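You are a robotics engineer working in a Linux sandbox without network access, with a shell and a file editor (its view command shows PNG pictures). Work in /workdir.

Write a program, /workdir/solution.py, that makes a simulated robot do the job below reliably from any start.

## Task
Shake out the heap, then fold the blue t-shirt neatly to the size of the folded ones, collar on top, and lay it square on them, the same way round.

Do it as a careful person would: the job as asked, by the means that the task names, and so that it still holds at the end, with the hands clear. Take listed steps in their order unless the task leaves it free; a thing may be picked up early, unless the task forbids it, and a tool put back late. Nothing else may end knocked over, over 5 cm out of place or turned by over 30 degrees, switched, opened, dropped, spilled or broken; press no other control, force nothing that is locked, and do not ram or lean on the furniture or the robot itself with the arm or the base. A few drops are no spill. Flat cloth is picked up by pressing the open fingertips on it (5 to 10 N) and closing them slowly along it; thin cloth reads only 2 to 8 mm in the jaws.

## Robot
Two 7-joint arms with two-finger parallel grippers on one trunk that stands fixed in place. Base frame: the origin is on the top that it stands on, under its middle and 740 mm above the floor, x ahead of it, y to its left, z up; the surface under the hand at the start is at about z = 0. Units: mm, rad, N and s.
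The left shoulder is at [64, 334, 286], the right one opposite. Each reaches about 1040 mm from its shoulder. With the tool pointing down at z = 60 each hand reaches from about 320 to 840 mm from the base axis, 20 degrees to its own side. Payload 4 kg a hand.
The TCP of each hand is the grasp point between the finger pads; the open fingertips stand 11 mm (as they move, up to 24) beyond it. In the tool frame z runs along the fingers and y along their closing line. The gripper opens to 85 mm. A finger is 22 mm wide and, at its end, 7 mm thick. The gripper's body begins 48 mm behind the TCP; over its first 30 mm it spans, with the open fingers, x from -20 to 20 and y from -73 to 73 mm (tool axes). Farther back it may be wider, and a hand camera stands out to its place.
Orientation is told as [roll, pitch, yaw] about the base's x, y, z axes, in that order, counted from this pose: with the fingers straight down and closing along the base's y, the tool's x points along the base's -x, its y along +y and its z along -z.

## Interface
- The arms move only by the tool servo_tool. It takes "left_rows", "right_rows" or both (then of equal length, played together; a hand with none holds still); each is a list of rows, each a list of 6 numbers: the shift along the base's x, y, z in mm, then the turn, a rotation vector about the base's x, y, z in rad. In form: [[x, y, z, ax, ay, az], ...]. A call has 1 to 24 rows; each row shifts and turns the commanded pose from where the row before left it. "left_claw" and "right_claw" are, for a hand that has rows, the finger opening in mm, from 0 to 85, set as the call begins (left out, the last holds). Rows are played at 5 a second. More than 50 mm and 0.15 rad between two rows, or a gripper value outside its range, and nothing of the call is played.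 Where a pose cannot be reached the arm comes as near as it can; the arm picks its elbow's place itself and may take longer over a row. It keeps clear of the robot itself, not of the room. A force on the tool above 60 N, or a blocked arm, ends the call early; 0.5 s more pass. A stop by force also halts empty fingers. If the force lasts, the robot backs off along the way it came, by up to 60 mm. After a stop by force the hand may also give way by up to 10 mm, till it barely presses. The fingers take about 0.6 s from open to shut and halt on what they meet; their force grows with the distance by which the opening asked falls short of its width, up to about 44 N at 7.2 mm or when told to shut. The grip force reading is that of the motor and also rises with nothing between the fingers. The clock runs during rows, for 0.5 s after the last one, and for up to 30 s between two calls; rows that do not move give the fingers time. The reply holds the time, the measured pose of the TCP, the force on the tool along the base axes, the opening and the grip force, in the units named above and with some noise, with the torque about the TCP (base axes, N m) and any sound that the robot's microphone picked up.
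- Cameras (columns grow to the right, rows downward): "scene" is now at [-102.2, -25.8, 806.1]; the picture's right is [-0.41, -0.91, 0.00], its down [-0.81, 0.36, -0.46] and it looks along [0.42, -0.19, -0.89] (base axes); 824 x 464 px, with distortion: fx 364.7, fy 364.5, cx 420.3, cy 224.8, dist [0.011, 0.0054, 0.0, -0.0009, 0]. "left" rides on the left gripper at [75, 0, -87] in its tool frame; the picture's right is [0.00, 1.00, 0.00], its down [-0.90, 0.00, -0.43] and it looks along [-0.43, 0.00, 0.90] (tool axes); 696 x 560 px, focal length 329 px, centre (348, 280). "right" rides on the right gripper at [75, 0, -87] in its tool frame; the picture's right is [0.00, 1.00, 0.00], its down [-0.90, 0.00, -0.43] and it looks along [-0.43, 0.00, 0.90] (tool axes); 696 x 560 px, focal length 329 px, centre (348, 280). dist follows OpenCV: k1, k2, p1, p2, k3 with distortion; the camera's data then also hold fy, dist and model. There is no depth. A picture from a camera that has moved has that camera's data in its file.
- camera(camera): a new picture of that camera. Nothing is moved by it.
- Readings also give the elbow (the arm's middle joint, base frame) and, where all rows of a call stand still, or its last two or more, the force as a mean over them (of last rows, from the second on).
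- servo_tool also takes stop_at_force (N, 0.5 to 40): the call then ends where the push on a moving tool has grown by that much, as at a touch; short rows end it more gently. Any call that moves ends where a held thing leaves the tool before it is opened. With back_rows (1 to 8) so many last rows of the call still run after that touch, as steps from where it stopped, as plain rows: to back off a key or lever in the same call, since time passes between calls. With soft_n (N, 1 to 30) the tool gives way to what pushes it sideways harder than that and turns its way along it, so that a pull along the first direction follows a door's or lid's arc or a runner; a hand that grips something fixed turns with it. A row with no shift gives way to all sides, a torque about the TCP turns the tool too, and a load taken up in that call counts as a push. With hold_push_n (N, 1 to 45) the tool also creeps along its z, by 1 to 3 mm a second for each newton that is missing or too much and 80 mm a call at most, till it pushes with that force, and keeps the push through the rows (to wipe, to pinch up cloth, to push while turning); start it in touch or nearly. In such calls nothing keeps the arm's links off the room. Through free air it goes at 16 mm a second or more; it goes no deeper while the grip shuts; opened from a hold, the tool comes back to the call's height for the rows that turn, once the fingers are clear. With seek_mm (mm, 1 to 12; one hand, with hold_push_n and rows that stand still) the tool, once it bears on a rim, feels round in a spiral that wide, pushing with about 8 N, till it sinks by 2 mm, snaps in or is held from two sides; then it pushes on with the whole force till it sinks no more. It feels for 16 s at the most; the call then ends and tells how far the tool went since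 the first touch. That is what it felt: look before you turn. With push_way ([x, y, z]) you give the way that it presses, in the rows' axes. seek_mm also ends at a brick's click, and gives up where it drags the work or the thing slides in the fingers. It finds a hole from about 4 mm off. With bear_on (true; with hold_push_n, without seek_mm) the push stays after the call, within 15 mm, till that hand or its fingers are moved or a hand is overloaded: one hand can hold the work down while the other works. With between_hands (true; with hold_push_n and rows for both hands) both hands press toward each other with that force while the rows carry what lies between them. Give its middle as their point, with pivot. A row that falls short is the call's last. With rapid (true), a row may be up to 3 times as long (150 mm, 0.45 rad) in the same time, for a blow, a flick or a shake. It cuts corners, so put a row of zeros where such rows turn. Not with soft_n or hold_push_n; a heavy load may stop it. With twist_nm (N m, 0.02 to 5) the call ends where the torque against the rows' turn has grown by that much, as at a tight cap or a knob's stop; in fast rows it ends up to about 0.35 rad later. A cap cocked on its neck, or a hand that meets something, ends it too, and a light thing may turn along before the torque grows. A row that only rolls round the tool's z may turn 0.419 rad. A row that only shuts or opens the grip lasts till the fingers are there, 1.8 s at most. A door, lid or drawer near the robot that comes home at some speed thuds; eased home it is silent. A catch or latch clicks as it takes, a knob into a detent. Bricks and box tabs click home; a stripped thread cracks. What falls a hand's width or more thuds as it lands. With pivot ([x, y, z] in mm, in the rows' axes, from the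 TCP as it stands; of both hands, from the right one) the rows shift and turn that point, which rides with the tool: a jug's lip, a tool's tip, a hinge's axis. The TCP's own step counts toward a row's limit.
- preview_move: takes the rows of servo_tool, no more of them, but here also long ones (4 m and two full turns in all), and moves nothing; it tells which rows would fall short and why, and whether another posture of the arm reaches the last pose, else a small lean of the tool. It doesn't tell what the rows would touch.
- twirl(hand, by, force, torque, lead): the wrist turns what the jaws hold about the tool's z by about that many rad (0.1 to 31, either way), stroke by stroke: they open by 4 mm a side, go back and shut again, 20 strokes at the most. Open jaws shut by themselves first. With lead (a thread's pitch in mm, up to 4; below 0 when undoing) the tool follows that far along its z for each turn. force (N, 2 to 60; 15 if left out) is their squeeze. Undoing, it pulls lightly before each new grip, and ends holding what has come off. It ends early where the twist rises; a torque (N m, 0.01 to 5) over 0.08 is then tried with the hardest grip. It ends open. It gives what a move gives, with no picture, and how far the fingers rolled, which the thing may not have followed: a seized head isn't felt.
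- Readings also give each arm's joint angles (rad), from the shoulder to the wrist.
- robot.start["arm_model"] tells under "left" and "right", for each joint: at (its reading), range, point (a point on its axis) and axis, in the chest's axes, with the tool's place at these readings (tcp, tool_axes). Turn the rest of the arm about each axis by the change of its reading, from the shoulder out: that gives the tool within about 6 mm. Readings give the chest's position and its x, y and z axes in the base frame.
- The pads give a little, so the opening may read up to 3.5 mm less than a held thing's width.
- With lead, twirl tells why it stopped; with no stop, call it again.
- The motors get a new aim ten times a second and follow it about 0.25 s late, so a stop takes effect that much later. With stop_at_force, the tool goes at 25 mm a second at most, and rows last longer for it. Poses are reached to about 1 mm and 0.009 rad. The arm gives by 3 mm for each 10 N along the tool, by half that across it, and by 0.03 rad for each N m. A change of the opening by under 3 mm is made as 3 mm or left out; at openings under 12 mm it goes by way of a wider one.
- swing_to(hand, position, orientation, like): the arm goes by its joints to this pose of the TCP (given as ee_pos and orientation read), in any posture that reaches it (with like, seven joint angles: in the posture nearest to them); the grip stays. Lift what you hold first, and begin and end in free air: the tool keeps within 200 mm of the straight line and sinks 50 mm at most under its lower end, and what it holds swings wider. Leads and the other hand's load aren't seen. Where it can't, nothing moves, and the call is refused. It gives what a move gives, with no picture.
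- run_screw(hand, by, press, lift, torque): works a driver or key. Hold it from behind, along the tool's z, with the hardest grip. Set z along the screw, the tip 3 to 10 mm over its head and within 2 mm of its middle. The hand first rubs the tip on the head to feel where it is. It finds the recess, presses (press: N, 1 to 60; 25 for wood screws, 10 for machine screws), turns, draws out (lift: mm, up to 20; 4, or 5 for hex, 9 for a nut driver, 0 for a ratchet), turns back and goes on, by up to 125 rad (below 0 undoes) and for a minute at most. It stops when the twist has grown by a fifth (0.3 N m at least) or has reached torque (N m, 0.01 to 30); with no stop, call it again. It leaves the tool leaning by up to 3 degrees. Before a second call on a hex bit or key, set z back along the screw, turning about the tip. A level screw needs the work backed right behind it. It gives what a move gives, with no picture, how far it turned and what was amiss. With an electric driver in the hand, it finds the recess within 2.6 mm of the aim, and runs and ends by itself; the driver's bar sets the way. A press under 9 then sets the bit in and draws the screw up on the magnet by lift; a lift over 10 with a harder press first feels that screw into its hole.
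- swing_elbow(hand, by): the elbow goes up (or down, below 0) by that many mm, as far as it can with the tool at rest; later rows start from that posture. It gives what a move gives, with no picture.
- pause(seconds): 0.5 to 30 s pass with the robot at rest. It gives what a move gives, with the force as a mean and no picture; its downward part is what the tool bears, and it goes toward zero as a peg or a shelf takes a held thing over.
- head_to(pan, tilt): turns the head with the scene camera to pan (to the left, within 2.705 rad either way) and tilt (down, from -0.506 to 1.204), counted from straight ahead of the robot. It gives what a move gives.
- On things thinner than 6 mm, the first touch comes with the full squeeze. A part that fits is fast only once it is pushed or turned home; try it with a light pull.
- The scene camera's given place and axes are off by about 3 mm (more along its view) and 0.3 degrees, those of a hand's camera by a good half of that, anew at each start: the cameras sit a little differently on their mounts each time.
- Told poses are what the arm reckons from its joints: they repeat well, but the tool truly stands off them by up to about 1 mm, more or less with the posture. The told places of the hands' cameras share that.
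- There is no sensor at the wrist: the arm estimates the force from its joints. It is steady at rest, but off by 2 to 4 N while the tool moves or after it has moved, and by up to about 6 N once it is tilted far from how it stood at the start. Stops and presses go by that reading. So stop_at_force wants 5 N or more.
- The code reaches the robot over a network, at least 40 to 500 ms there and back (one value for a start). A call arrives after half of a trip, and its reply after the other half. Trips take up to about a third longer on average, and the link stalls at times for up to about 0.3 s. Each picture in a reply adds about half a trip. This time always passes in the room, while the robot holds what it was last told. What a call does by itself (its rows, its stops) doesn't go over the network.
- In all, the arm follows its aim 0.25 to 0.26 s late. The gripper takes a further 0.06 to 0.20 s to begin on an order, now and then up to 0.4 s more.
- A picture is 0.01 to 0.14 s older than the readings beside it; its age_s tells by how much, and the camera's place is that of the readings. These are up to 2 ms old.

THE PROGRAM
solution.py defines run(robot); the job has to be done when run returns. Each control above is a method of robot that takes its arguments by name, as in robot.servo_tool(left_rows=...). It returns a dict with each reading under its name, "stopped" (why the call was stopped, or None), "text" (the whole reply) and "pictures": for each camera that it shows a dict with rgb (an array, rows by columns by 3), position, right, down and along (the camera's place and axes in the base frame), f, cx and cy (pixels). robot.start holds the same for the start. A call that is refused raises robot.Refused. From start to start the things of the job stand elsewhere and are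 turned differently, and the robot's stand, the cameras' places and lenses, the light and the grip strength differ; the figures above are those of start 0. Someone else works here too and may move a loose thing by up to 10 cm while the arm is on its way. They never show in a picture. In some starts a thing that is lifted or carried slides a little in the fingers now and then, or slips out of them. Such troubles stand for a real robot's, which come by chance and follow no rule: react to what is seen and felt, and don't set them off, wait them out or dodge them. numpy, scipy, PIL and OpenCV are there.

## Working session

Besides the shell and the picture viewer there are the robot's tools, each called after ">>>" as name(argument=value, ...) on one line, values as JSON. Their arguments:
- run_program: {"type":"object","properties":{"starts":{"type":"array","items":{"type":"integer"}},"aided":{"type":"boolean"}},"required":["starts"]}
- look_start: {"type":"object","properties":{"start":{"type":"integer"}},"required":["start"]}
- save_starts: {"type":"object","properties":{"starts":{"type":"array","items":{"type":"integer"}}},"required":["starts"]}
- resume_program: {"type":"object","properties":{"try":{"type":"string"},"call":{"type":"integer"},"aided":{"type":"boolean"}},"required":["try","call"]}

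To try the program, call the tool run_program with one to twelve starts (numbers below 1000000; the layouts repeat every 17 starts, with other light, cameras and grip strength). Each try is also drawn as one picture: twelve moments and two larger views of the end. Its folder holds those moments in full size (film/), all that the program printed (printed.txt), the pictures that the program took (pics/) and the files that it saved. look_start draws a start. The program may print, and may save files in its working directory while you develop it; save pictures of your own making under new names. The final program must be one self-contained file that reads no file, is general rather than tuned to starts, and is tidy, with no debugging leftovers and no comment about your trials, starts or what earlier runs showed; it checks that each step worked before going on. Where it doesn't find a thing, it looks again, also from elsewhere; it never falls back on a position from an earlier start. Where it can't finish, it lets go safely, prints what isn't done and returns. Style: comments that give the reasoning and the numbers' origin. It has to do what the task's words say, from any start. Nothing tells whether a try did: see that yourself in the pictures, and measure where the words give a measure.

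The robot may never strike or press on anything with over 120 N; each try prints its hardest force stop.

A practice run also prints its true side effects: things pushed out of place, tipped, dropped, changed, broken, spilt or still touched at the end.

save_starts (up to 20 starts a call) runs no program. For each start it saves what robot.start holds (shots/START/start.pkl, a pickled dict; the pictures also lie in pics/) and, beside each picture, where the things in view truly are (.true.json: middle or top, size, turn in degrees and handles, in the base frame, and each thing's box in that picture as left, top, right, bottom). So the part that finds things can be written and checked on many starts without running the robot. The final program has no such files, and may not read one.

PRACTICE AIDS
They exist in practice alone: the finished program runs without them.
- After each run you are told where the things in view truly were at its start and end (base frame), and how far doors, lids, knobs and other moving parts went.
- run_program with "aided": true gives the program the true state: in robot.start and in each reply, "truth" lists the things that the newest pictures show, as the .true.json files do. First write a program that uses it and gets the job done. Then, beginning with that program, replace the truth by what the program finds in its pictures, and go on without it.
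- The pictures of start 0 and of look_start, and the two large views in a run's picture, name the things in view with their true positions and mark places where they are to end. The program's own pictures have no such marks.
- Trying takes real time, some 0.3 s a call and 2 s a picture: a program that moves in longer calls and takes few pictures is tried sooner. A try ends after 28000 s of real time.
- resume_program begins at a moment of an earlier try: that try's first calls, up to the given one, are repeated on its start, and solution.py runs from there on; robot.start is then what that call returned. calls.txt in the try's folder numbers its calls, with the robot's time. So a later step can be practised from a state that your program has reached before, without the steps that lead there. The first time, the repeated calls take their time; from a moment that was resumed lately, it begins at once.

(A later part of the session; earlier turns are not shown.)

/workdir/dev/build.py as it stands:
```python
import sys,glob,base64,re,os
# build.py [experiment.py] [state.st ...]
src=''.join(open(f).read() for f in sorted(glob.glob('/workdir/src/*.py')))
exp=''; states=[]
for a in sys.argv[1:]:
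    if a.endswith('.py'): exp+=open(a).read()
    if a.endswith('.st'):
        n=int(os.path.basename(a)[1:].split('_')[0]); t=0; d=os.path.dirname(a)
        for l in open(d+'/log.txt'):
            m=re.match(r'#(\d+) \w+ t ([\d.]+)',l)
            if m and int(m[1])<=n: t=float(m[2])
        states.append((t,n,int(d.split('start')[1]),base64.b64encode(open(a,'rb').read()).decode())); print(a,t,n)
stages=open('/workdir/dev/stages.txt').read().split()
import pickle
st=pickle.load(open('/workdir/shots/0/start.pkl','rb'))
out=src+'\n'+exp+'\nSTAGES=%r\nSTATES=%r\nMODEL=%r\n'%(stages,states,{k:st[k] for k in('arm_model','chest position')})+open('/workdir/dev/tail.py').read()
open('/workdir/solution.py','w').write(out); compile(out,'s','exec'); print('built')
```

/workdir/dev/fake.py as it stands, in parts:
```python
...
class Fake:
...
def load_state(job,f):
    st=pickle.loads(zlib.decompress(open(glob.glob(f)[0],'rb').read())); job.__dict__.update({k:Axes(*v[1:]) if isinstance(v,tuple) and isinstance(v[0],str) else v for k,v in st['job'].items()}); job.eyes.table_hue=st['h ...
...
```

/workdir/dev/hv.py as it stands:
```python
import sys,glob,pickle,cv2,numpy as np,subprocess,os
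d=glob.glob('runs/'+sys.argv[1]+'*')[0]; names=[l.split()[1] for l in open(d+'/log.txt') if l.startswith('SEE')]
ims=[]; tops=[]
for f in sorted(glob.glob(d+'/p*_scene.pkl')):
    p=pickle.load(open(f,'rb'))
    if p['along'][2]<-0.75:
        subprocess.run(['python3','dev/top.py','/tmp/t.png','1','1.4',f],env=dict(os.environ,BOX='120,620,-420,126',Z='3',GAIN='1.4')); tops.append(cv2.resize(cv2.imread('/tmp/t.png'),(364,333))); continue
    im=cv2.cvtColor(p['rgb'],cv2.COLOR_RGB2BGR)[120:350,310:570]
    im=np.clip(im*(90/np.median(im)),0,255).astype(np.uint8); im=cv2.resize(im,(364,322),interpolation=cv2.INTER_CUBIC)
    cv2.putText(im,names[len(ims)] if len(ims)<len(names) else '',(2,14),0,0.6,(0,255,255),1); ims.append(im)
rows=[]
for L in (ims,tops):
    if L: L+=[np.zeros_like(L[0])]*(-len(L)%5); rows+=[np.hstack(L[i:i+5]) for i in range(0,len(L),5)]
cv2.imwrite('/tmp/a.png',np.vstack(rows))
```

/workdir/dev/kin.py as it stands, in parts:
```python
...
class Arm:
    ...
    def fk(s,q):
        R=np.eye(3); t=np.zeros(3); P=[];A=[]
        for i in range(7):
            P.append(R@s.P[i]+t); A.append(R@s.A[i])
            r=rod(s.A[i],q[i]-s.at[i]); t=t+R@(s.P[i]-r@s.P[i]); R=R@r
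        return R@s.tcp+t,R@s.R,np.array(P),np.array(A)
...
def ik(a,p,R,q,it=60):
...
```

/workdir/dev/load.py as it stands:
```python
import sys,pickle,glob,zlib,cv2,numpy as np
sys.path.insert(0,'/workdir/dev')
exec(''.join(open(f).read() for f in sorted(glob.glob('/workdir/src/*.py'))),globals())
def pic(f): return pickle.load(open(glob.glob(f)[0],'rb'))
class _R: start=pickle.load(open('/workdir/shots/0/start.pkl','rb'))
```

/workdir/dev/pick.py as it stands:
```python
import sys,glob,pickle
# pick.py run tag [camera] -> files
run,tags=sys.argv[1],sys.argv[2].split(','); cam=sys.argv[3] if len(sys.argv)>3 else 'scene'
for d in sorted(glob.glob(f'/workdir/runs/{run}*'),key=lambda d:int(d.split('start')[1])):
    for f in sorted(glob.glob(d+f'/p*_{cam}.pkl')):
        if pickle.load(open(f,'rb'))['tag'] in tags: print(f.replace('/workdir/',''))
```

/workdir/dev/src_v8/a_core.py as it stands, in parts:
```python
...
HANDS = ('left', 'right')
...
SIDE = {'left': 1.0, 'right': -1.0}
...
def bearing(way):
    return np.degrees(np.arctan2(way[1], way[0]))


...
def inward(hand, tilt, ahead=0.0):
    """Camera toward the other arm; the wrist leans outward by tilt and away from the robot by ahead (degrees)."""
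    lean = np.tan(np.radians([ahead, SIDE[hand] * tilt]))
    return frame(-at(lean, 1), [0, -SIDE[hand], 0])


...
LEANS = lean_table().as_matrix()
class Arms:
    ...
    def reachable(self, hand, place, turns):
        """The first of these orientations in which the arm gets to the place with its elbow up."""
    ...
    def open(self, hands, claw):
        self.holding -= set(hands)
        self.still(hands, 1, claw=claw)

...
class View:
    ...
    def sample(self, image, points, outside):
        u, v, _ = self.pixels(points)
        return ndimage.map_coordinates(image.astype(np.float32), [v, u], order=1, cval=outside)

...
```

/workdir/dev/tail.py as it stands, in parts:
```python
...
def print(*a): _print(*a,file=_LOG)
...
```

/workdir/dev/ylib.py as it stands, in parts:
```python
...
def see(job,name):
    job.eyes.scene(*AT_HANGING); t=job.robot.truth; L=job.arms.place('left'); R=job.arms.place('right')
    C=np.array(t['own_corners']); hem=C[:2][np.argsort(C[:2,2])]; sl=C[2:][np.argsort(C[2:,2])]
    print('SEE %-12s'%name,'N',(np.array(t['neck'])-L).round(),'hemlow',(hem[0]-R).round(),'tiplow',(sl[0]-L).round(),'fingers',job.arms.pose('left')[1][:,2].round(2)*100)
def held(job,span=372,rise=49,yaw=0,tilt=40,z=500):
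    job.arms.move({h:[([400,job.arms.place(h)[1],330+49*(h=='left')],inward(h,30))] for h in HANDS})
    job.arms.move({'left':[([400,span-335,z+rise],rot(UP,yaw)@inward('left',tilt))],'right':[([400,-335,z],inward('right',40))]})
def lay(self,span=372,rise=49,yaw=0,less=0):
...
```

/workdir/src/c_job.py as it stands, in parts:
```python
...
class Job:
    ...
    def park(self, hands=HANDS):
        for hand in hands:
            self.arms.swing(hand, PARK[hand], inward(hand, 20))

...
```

View /workdir/runs/035_start62/film.png

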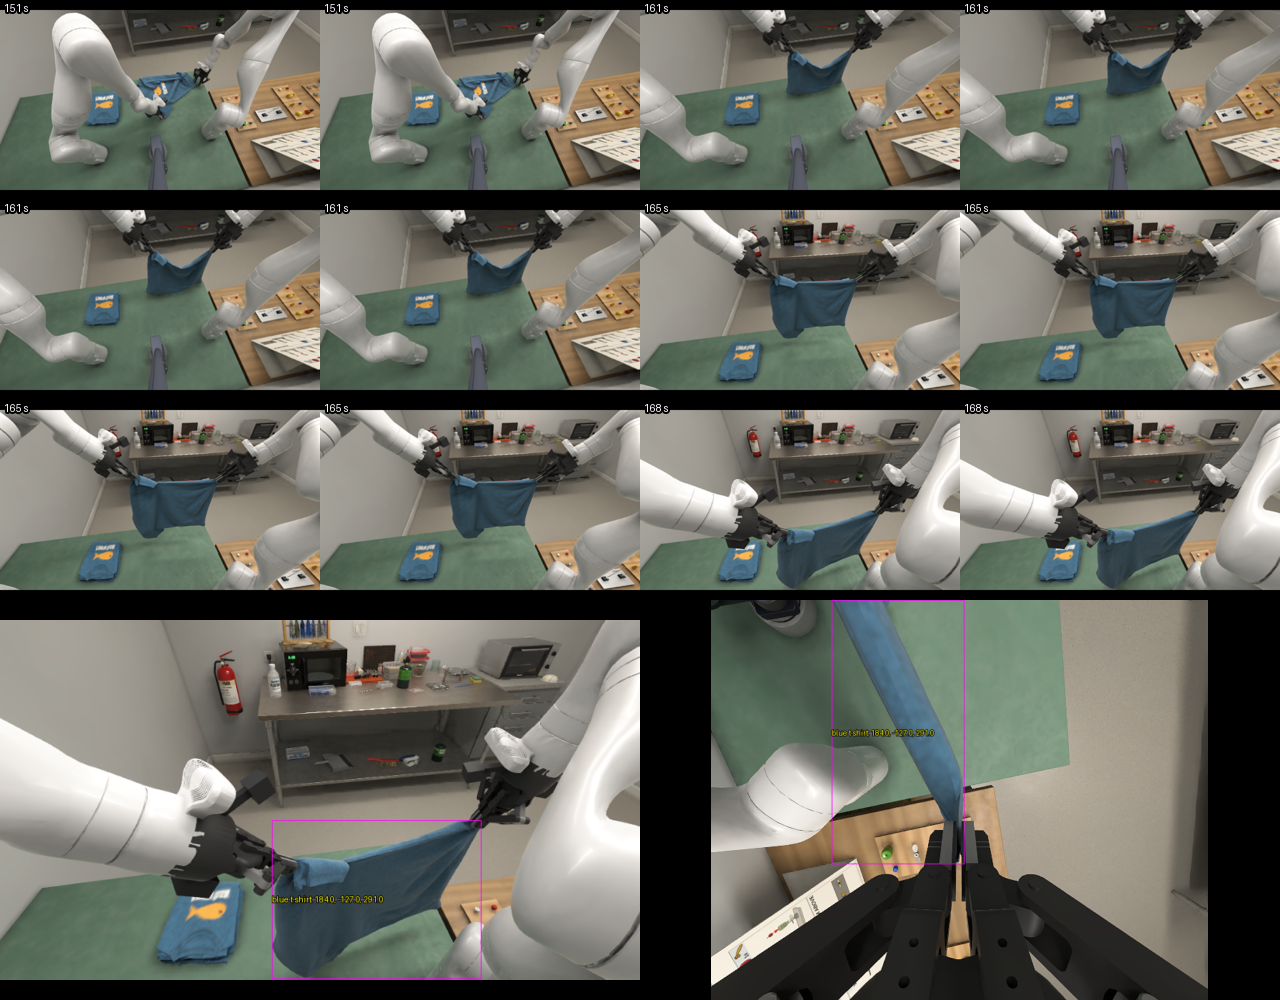

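```bash
cd /workdir && cat dev/fake.py; python3 - <<'E'
exec(open('dev/kin.py').read())
st=pickle.load(open('shots/0/start.pkl','rb')); a=Arm(st,'left')
t,R,P,A=a.fk([-0.4,-0.7,-0.4,1.7,-0.9,1.7,0.7]); print(t.round(),P.round())
E
ls runs/035_start62 runs/035_start62/pics; tail -5 runs/035_start62/calls.txt
```

```text
# kinematic stand-in for the robot: checks reach along the rows
exec(open('/workdir/dev/load.py').read())
import kin
np.set_printoptions(precision=1,suppress=True,linewidth=200)
class Fake:
    Refused=RuntimeError
    def __init__(s,start=0):
        s.start=pickle.load(open(f'/workdir/shots/{start}/start.pkl','rb')); s.A={h:kin.Arm(s.start,h) for h in HANDS}
        s.q={h:np.array(s.start[h+'_joint angles']) for h in HANDS}; s.t=0; s.verbose=True
    def rep(s):
        r={'stopped':None,'time_s':s.t}
        for h in HANDS:
            t,R,_,_=s.A[h].fk(s.q[h]); r[h+'_ee_pos']=t; r[h+'_orientation']=Rotation.from_matrix(R@LEVEL_TOOL).as_euler('xyz'); r[h+'_opening']=3; r[h+'_joint angles']=s.q[h]; r[h+'_mean force']=[0,0,0]
        return r
    def swivel(s,h):
        t,R,P,_=s.A[h].fk(s.q[h]); S,E,W=P[1],P[3],P[5]; n=unit(W-S); up=unit(UP-n*n[2])
        return np.degrees(np.arctan2((E-S)@np.cross(up,n),(E-S)@up))
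    def gap(s):
        pts={}
        for h in HANDS:
            t,R,P,_=s.A[h].fk(s.q[h]); pts[h]=np.concatenate([np.linspace(P[0],P[1],5),np.linspace(P[1],P[3],10),np.linspace(P[3],P[5],10),np.linspace(P[5],t-70*R[:,2],8),[t+R@[75,0,-87]]])
        return np.linalg.norm(pts['left'][:,None]-pts['right'][None],axis=2).min()
    def servo_tool(s,**k):
        hs=[h for h in HANDS if h+'_rows' in k]; n=len(k[hs[0]+'_rows']); s.t+=0.2*n+0.8; assert n<=24
        pose={h:s.A[h].fk(s.q[h])[:2] for h in hs}; worst={h:0 for h in hs}; lim={h:np.zeros(7) for h in hs}; gap=1e3
        for i in range(n):
            for h in hs:
                row=np.array(k[h+'_rows'][i]); f=3 if k.get('rapid') else 1
                assert np.linalg.norm(row[:3])<=50*f and np.linalg.norm(row[3:])<=0.15*f,row
                pose[h]=(pose[h][0]+row[:3],Rotation.from_rotvec(row[3:]).as_matrix()@pose[h][1])
                s.q[h],e=kin.ik(s.A[h],*pose[h],s.q[h]); worst[h]=max(worst[h],e); lim[h]=np.maximum(lim[h],np.abs(s.q[h])/s.A[h].rng[:,1])
            gap=min(gap,s.gap())
        for h in hs:
            bad=worst[h]>0.01 or lim[h].max()>0.985 or gap<100
            if s.verbose or bad: print('  ',h[0],n,pose[h][0].round(),'fingers',(pose[h][1][:,2]*100).round(),'q',s.q[h],'sw %.0f gap %.0f'%(s.swivel(h),gap),'LIMIT %s e %.2f'%(np.flatnonzero(lim[h]>0.985)+1,worst[h]) if bad else '')
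        return s.rep()
    def swing_to(s,hand,position,orientation,like):
        R=Rotation.from_euler('xyz',orientation).as_matrix()@LEVEL_TOOL; rg=np.random.default_rng(0); out=[]
        for i in range(12):
            q,e=kin.ik(s.A[hand],np.array(position),R,np.array(like)+(i>0)*rg.normal(0,0.6,7))
            if e<1e-3: out.append(q)
        s.q[hand]=min(out,key=lambda q:np.linalg.norm(q-like)); s.t+=3
        if s.verbose: print('   swing',hand[0],np.round(position),s.q[hand],'sw %.0f'%s.swivel(hand))
        return s.rep()
    def pause(s,seconds): return s.rep()
    def head_to(s,**k): return s.rep()
def load_state(job,f):
    st=pickle.loads(zlib.decompress(open(glob.glob(f)[0],'rb').read())); job.__dict__.update({k:Axes(*v[1:]) if isinstance(v,tuple) and isinstance(v[0],str) else v for k,v in st['job'].items()}); job.eyes.table_hue=st['hue']; job.eyes.shift=st.get('shift',{}); return st
def surveyed(d):
    s=int(d.split('start')[1]); job=Job(Fake(s%17)); job.robot.verbose=False
    seq=iter(sorted(glob.glob(d+'/p*.pkl'))); job.robot.camera=lambda camera:{'pictures':{camera:pic(next(seq))}}
    import io,contextlib
    job.measure_pile=lambda *a:None
    with contextlib.redirect_stdout(io.StringIO()): job.survey()
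    del job.measure_pile
    return job
import functools,subprocess
surveyed=functools.lru_cache(None)(surveyed)
def picks(run,tags,cam='scene'): return subprocess.getoutput(f'python3 /workdir/dev/pick.py {run} {tags} {cam}').split()
[158.  26. 520.] [[  60.  330.  158.]
 [  58.  335.  286.]
 [ -69.  288.  447.]
 [-194.  229.  606.]
 [ -12.  212.  707.]
 [  80.  207.  759.]
 [ 123.  109.  629.]]
runs/035_start62:
calls.txt
film
film.png
log.txt
p075_scene.pkl
pics
printed.txt
s076_end.st
solution.py

runs/035_start62/pics:
098_scene.json
098_scene.png
72 160.9 s servo_tool
73 163.1 s servo_tool
74 164.8 s head_to
75 165.3 s camera
76 168.1 s servo_tool
```

```bash
cd /workdir && python3 - <<'E'
exec(open('dev/fake.py').read())
import re
st=pickle.load(open('shots/0/start.pkl','rb')); A={h[0]:kin.Arm(st,h) for h in HANDS}
# logged end-of-call elbows
rows=[]
for f in glob.glob('runs/033*/log.txt')+glob.glob('runs/029*/log.txt'):
    stage=''
    for l in open(f):
        if l.startswith('=='): stage=l.split()[1]
        m=re.match(r'      ([lr]) \[.*\] (\[[^\[]*\])$',l.rstrip())
        if m:
            q=eval(m[2]); P=A[m[1]].fk(q)[2]; rows.append((P[3][0],m[1],stage,P[3].round(),f[5:16]))
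rows.sort(key=lambda r:r[0])
for r in rows[:6]: print(r)
# table's back edge
d='runs/033_start82'; f=sorted(glob.glob(d+'/p*_scene.pkl'))[-1]; p=pic(f); job=Job(Fake()); s=load_state(job,d+'/s*_check_stack.st')
v=View(p,s['hue']['scene']); xs=np.arange(-400,100,2.)
for y in (200,300,400,500,600):
    t=v.sample(v.table,np.c_[xs,0*xs+y,0*xs],0)>0.5; print(y,xs[t].min() if t.any() else None)
# normal lay
exec(open('dev/ylib.py').read())
for yaw,less in ((0,0),(30,0),(0,30),(25,25)):
    r=Fake(62%17); r.verbose=False; job=Job(r); s=load_state(job,'runs/029_start62/s071_hold_side.st'); job.park(); job.laid=lambda g:None
    worst={h:[] for h in HANDS}; ik=kin.ik
    def spy(a,p,R,q,it=60):
        q,e=ik(a,p,R,q,it); worst['left' if a is r.A['left'] else 'right'].append(a.fk(q)[2][3]); return q,e
    kin.ik=spy; held(job,yaw=yaw,tilt=40-less); lay(job,yaw=yaw,less=less); kin.ik=ik
    print(yaw,less,{h:min(w,key=lambda e:e[0]).round() for h,w in worst.items()})
E
```

```text
200 -240.0
300 -238.0
400 -238.0
500 -238.0
600 -238.0
0 0 {'left': array([-157.,  242.,  636.]), 'right': array([  -7., -142.,  657.])}
30 0 {'left': array([-235.,  215.,  563.]), 'right': array([  -7., -142.,  657.])}
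0 30 {'left': array([ 67., 336., 707.]), 'right': array([  -7., -142.,  657.])}
25 25 {'left': array([-45., 345., 693.]), 'right': array([  -7., -142.,  657.])}
```

```bash
cd /workdir && cat > dev/y2.py <<'E'
def experiment(job,*a):
    for yaw,less in ((0,30),(25,25),(45,35),(0,0)):
        held(job,yaw=yaw,tilt=40-less); see(job,'y%d_l%d'%(yaw,less)); lay(job,yaw=yaw,less=less)
E
python3 dev/build.py dev/ylib.py dev/y2.py runs/029_start62/s071_hold_side.st
```

```text
runs/029_start62/s071_hold_side.st 157.4 71
built
```

>>> resume_program(try="029_start62", call=71, aided=true)

```text
start 62: the program ran to its end; ended at 231 s after 32 calls; force stops 0; side effects: shop tee is still touched; picture: runs/036_start62/film.png
truly, at the start (base frame, mm): blue t-shirt middle [254.0, -202.0, 36.0], its own corners (two of the hem, then the upper outer ends) [[176.0, -198.0, 2.0], [256.0, -176.0, 5.0], [256.0, -300.0, 1.0], [193.0, -130.0, 2.0]], the middle of its top edge [340.0, -255.0, 5.0], 17% lying open; white bead middle [245.0, -540.0, 23.0], turned 90.0 degrees; red bead middle [245.0, -600.0, 23.0], turned 90.0 degrees
truly, at the end (base frame, mm): blue t-shirt middle [417.0, -144.0, 5.0], its own corners (two of the hem, then the upper outer ends) [[565.0, -390.0, 11.0], [267.0, -397.0, 2.0], [180.0, -53.0, 1.0], [599.0, 12.0, 10.0]], the middle of its top edge [401.0, 11.0, 2.0], 83% lying open; white bead middle [245.0, -540.0, 23.0], turned 90.0 degrees; red bead middle [245.0, -600.0, 23.0], turned 90.0 degrees; folded blue t-shirt middle [347.0, 307.0, 31.0], turned 86.0 degrees; folded blue t-shirt middle [338.0, 308.0, 10.0], turned 83.0 degrees
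calls 103 t 230.1 real 563
```

```bash
cd /workdir; d=$(ls -d runs/* | tail -1); echo $d; grep "^SEE\|Trace\|Error\|^laid\|Trouble" $d/log.txt; python3 dev/hv.py ${d#runs/}
```

```text
runs/036_start62
SEE y0_l30       N [  50.   46. -230.] hemlow [  10.  -15. -318.] tiplow [  28.  -51. -477.] fingers [ 17. -22. -96.]
laid [423.   89.8] -0.2 print 0.0 near/collar/sleeve [ 5.  6. 55.] grips [array([192.5,  92.1]), array([144. , 463.9])]
SEE y25_l25      N [   7.   65. -231.] hemlow [   1.  -16. -320.] tiplow [  26.  -35. -482.] fingers [ 16. -24. -96.]
laid [421.2  81.4] -0.4 print 0.0 near/collar/sleeve [3. 6. 0.] grips [array([194.7,  83.3]), array([147.8, 455.4])]
SEE y45_l35      N [   3.   71. -229.] hemlow [  -1.  -17. -322.] tiplow [  26.  -44. -478.] fingers [ 24. -17. -96.]
laid [416.3  81.8] 0.4 print 0.0 near/collar/sleeve [3. 5. 0.] grips [array([198.3,  87.1]), array([146.8, 456.9])]
SEE y0_l0        N [  44.   27. -231.] hemlow [   1.  -14. -321.] tiplow [   4.  -55. -470.] fingers [  1. -65. -76.]
laid [414.7  81.8] 0.5 print 0.0 near/collar/sleeve [ 2. 41.  0.] grips [array([200.3,  86.9]), array([147. , 457.2])]
```

View /tmp/a.png

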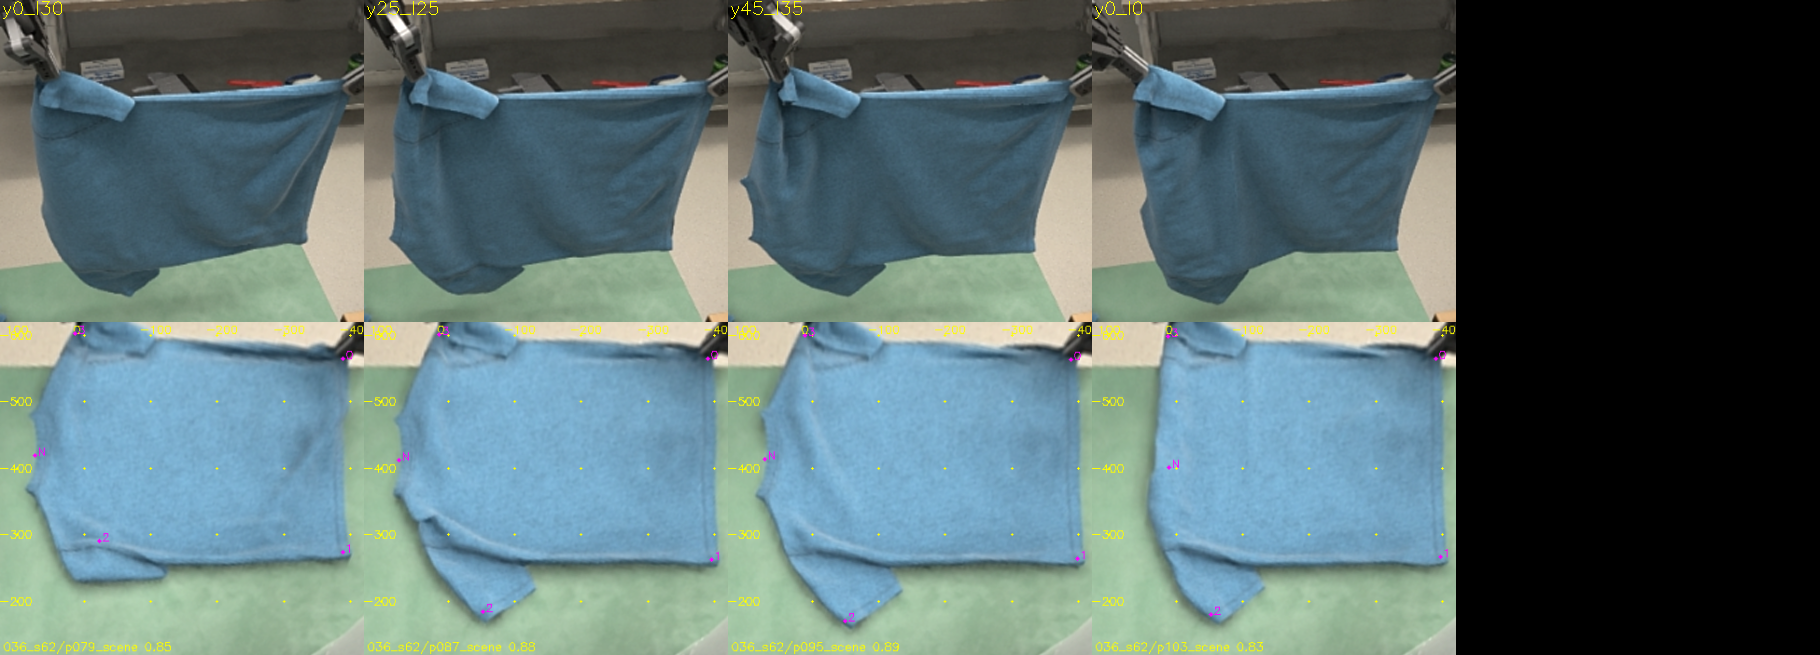

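```bash
cd /workdir && python3 - <<'E'
exec(open('dev/fake.py').read())
for f in sorted(glob.glob('runs/033*/s*_hold_side.st'))[:26]:
    st=pickle.loads(zlib.decompress(open(f,'rb').read()))
    out=[]
    for h in HANDS:
        p,R=st['aim'][h]; out.append('%s %s az %4.0f lean %3.0f'%(h[0],p.round(),bearing(R[:,0]),np.degrees(np.arcsin(R[2,0]))))
    print(f[5:21],*out)
r=Fake(62%17); r.verbose=False; job=Job(r); a=job.arms
for h,pts in (('right',[(400,-335,500),(195,-375,448),(195,-375,410),(195,-375,380),(347,-375,230),(440,-375,120),(566,-375,16),(195,-330,448)]),('left',[(400,37,549),(90,-5,497),(105,-5,459),(192,-5,429),(347,-5,279),(440,-5,170),(615,-5,16)])):
  for p in pts:
    o=[]
    for tilt,ahead in ((15,0),(15,20),(15,35),(25,25),(8,0),(8,10)):
        R=a.reachable(h,np.array(p,float),inward(h,tilt,ahead)@LEANS); z=R[:,2]
        o.append('(%3.0f %3.0f)'%(np.degrees(np.arctan2(-SIDE[h]*z[1],-z[2])),np.degrees(np.arctan2(-z[0],-z[2]))))
    print(h,p,*o)
E
```

```text
033_start74/s055 l [ 253. -256.  130.] az -105 lean   9 r [ 467. -449.   20.] az   90 lean  35
033_start74/s109 l [ 236. -209.  130.] az -116 lean   9 r [ 467. -434.   20.] az   90 lean  35
033_start74/s124 l [230. -70.   7.] az  -82 lean  21 r [ 353. -413.    7.] az   98 lean  21
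033_start74/s132 l [615. -42.  16.] az  -93 lean  15 r [ 566. -414.   16.] az   92 lean  15
033_start75/s055 l [ 194. -251.  130.] az  -95 lean   9 r [ 468. -409.   20.] az   90 lean  35
033_start75/s070 l [225. -15.   6.] az  -87 lean  15 r [ 304. -364.    7.] az   93 lean  24
033_start75/s085 l [204. -41.   6.] az  -92 lean  18 r [ 255. -381.    9.] az   88 lean  33
033_start76/s055 l [ 222. -200.  130.] az -108 lean   9 r [ 467. -405.   20.] az   90 lean  35
033_start76/s070 l [233. -39.   7.] az  -83 lean  21 r [ 332. -382.    7.] az   97 lean  21
033_start76/s094 l [ 203. -123.    7.] az  -82 lean  21 r [ 279. -413.    7.] az   98 lean  21
033_start76/s109 l [280. -41.   7.] az  -97 lean  21 r [ 283. -331.   10.] az   83 lean  42
033_start77/s055 l [ 247. -261.  130.] az  -96 lean   9 r [ 467. -402.   20.] az   90 lean  35
033_start77/s063 l [615.  -7.  16.] az  -93 lean  15 r [ 566. -357.   16.] az   92 lean  15
033_start77/s108 l [ 234. -170.  130.] az -107 lean   9 r [ 467. -395.   20.] az   90 lean  35
033_start77/s123 l [222. -51.   7.] az  -76 lean  21 r [ 365. -389.    7.] az  104 lean  21
033_start77/s147 l [ 207. -125.    7.] az  -83 lean  21 r [ 269. -415.    7.] az   97 lean  21
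033_start77/s176 l [198. -74.   7.] az  -93 lean  21 r [ 282. -372.    8.] az   87 lean  30
033_start77/s193 l [559.  -7.  16.] az  -93 lean  15 r [ 566. -379.   16.] az   92 lean  15
033_start78/s097 l [ 231. -244.  130.] az  -95 lean   9 r [ 415. -382.   20.] az   90 lean  35
033_start78/s105 l [588.  16.  16.] az  -93 lean  15 r [ 539. -334.   16.] az   92 lean  15
033_start78/s150 l [ 210. -205.  130.] az  -94 lean   9 r [ 415. -380.   20.] az   90 lean  35
033_start78/s165 l [209.  -9.   6.] az  -89 lean  15 r [ 273. -345.    9.] az   91 lean  36
033_start78/s182 l [529.  16.  16.] az  -93 lean  15 r [ 539. -371.   16.] az   92 lean  15
033_start79/s055 l [ 235. -228.  130.] az -104 lean   9 r [ 465. -402.   20.] az   90 lean  35
033_start79/s070 l [217. -63.   7.] az  -81 lean  21 r [ 393. -393.    7.] az   99 lean  21
033_start79/s085 l [194. -33.   6.] az  -90 lean  18 r [ 273. -379.    8.] az   90 lean  30
right (400, -335, 500) ( 17  -8) ( 13  -8) ( 19  -8) ( 20  -9) ( 12  -7) (  8  -7)
right (195, -375, 448) (  5 -10) ( -0  -3) ( -0  -4) (  3  -6) (  4  -7) (  3  -6)
right (195, -375, 410) ( 15  -1) (  9   4) (  4   7) ( 10   4) (  8  -0) (  8   5)
right (195, -375, 380) ( 15  -0) ( 14  14) ( 12  15) ( 16  13) (  8  -0) (  8  10)
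right (347, -375, 230) ( 15  -0) ( 15  20) ( 15  35) ( 25  25) (  8  -0) (  8  10)
right (440, -375, 120) ( 15  -0) ( 15  20) ( 15  35) ( 25  25) (  8  -0) (  8  10)
right (566, -375, 16) ( 15  -0) ( 15  20) ( 15  35) ( 25  25) (  8  -0) (  8  10)
right (195, -330, 448) (  8  -7) (  6  -6) ( -0  -4) (  3  -4) (  6  -6) (  4  -5)
left (400, 37, 549) ( 17  -8) ( 28   3) ( 34   7) ( 31   5) ( 11 -12) ( 17  -8)
left (90, -5, 497) ( 15  -0) ( 15  20) ( 15  32) ( 25  25) (  8  -0) (  8  10)
left (105, -5, 459) ( 15  -0) ( 15  20) ( 15  35) ( 25  25) (  8  -0) (  8  10)
left (192, -5, 429) ( 15  -0) ( 15  20) ( 15  35) ( 25  25) (  8  -0) (  8  10)
left (347, -5, 279) ( 15  -0) ( 15  20) ( 15  35) ( 25  25) (  8  -0) (  8  10)
left (440, -5, 170) ( 15  -0) ( 15  20) ( 15  35) ( 25  25) (  8  -0) (  8  10)
left (615, -5, 16) ( 15  -0) ( 15  18) ( 21  21) ( 25  23) (  8  -0) (  8  10)
```

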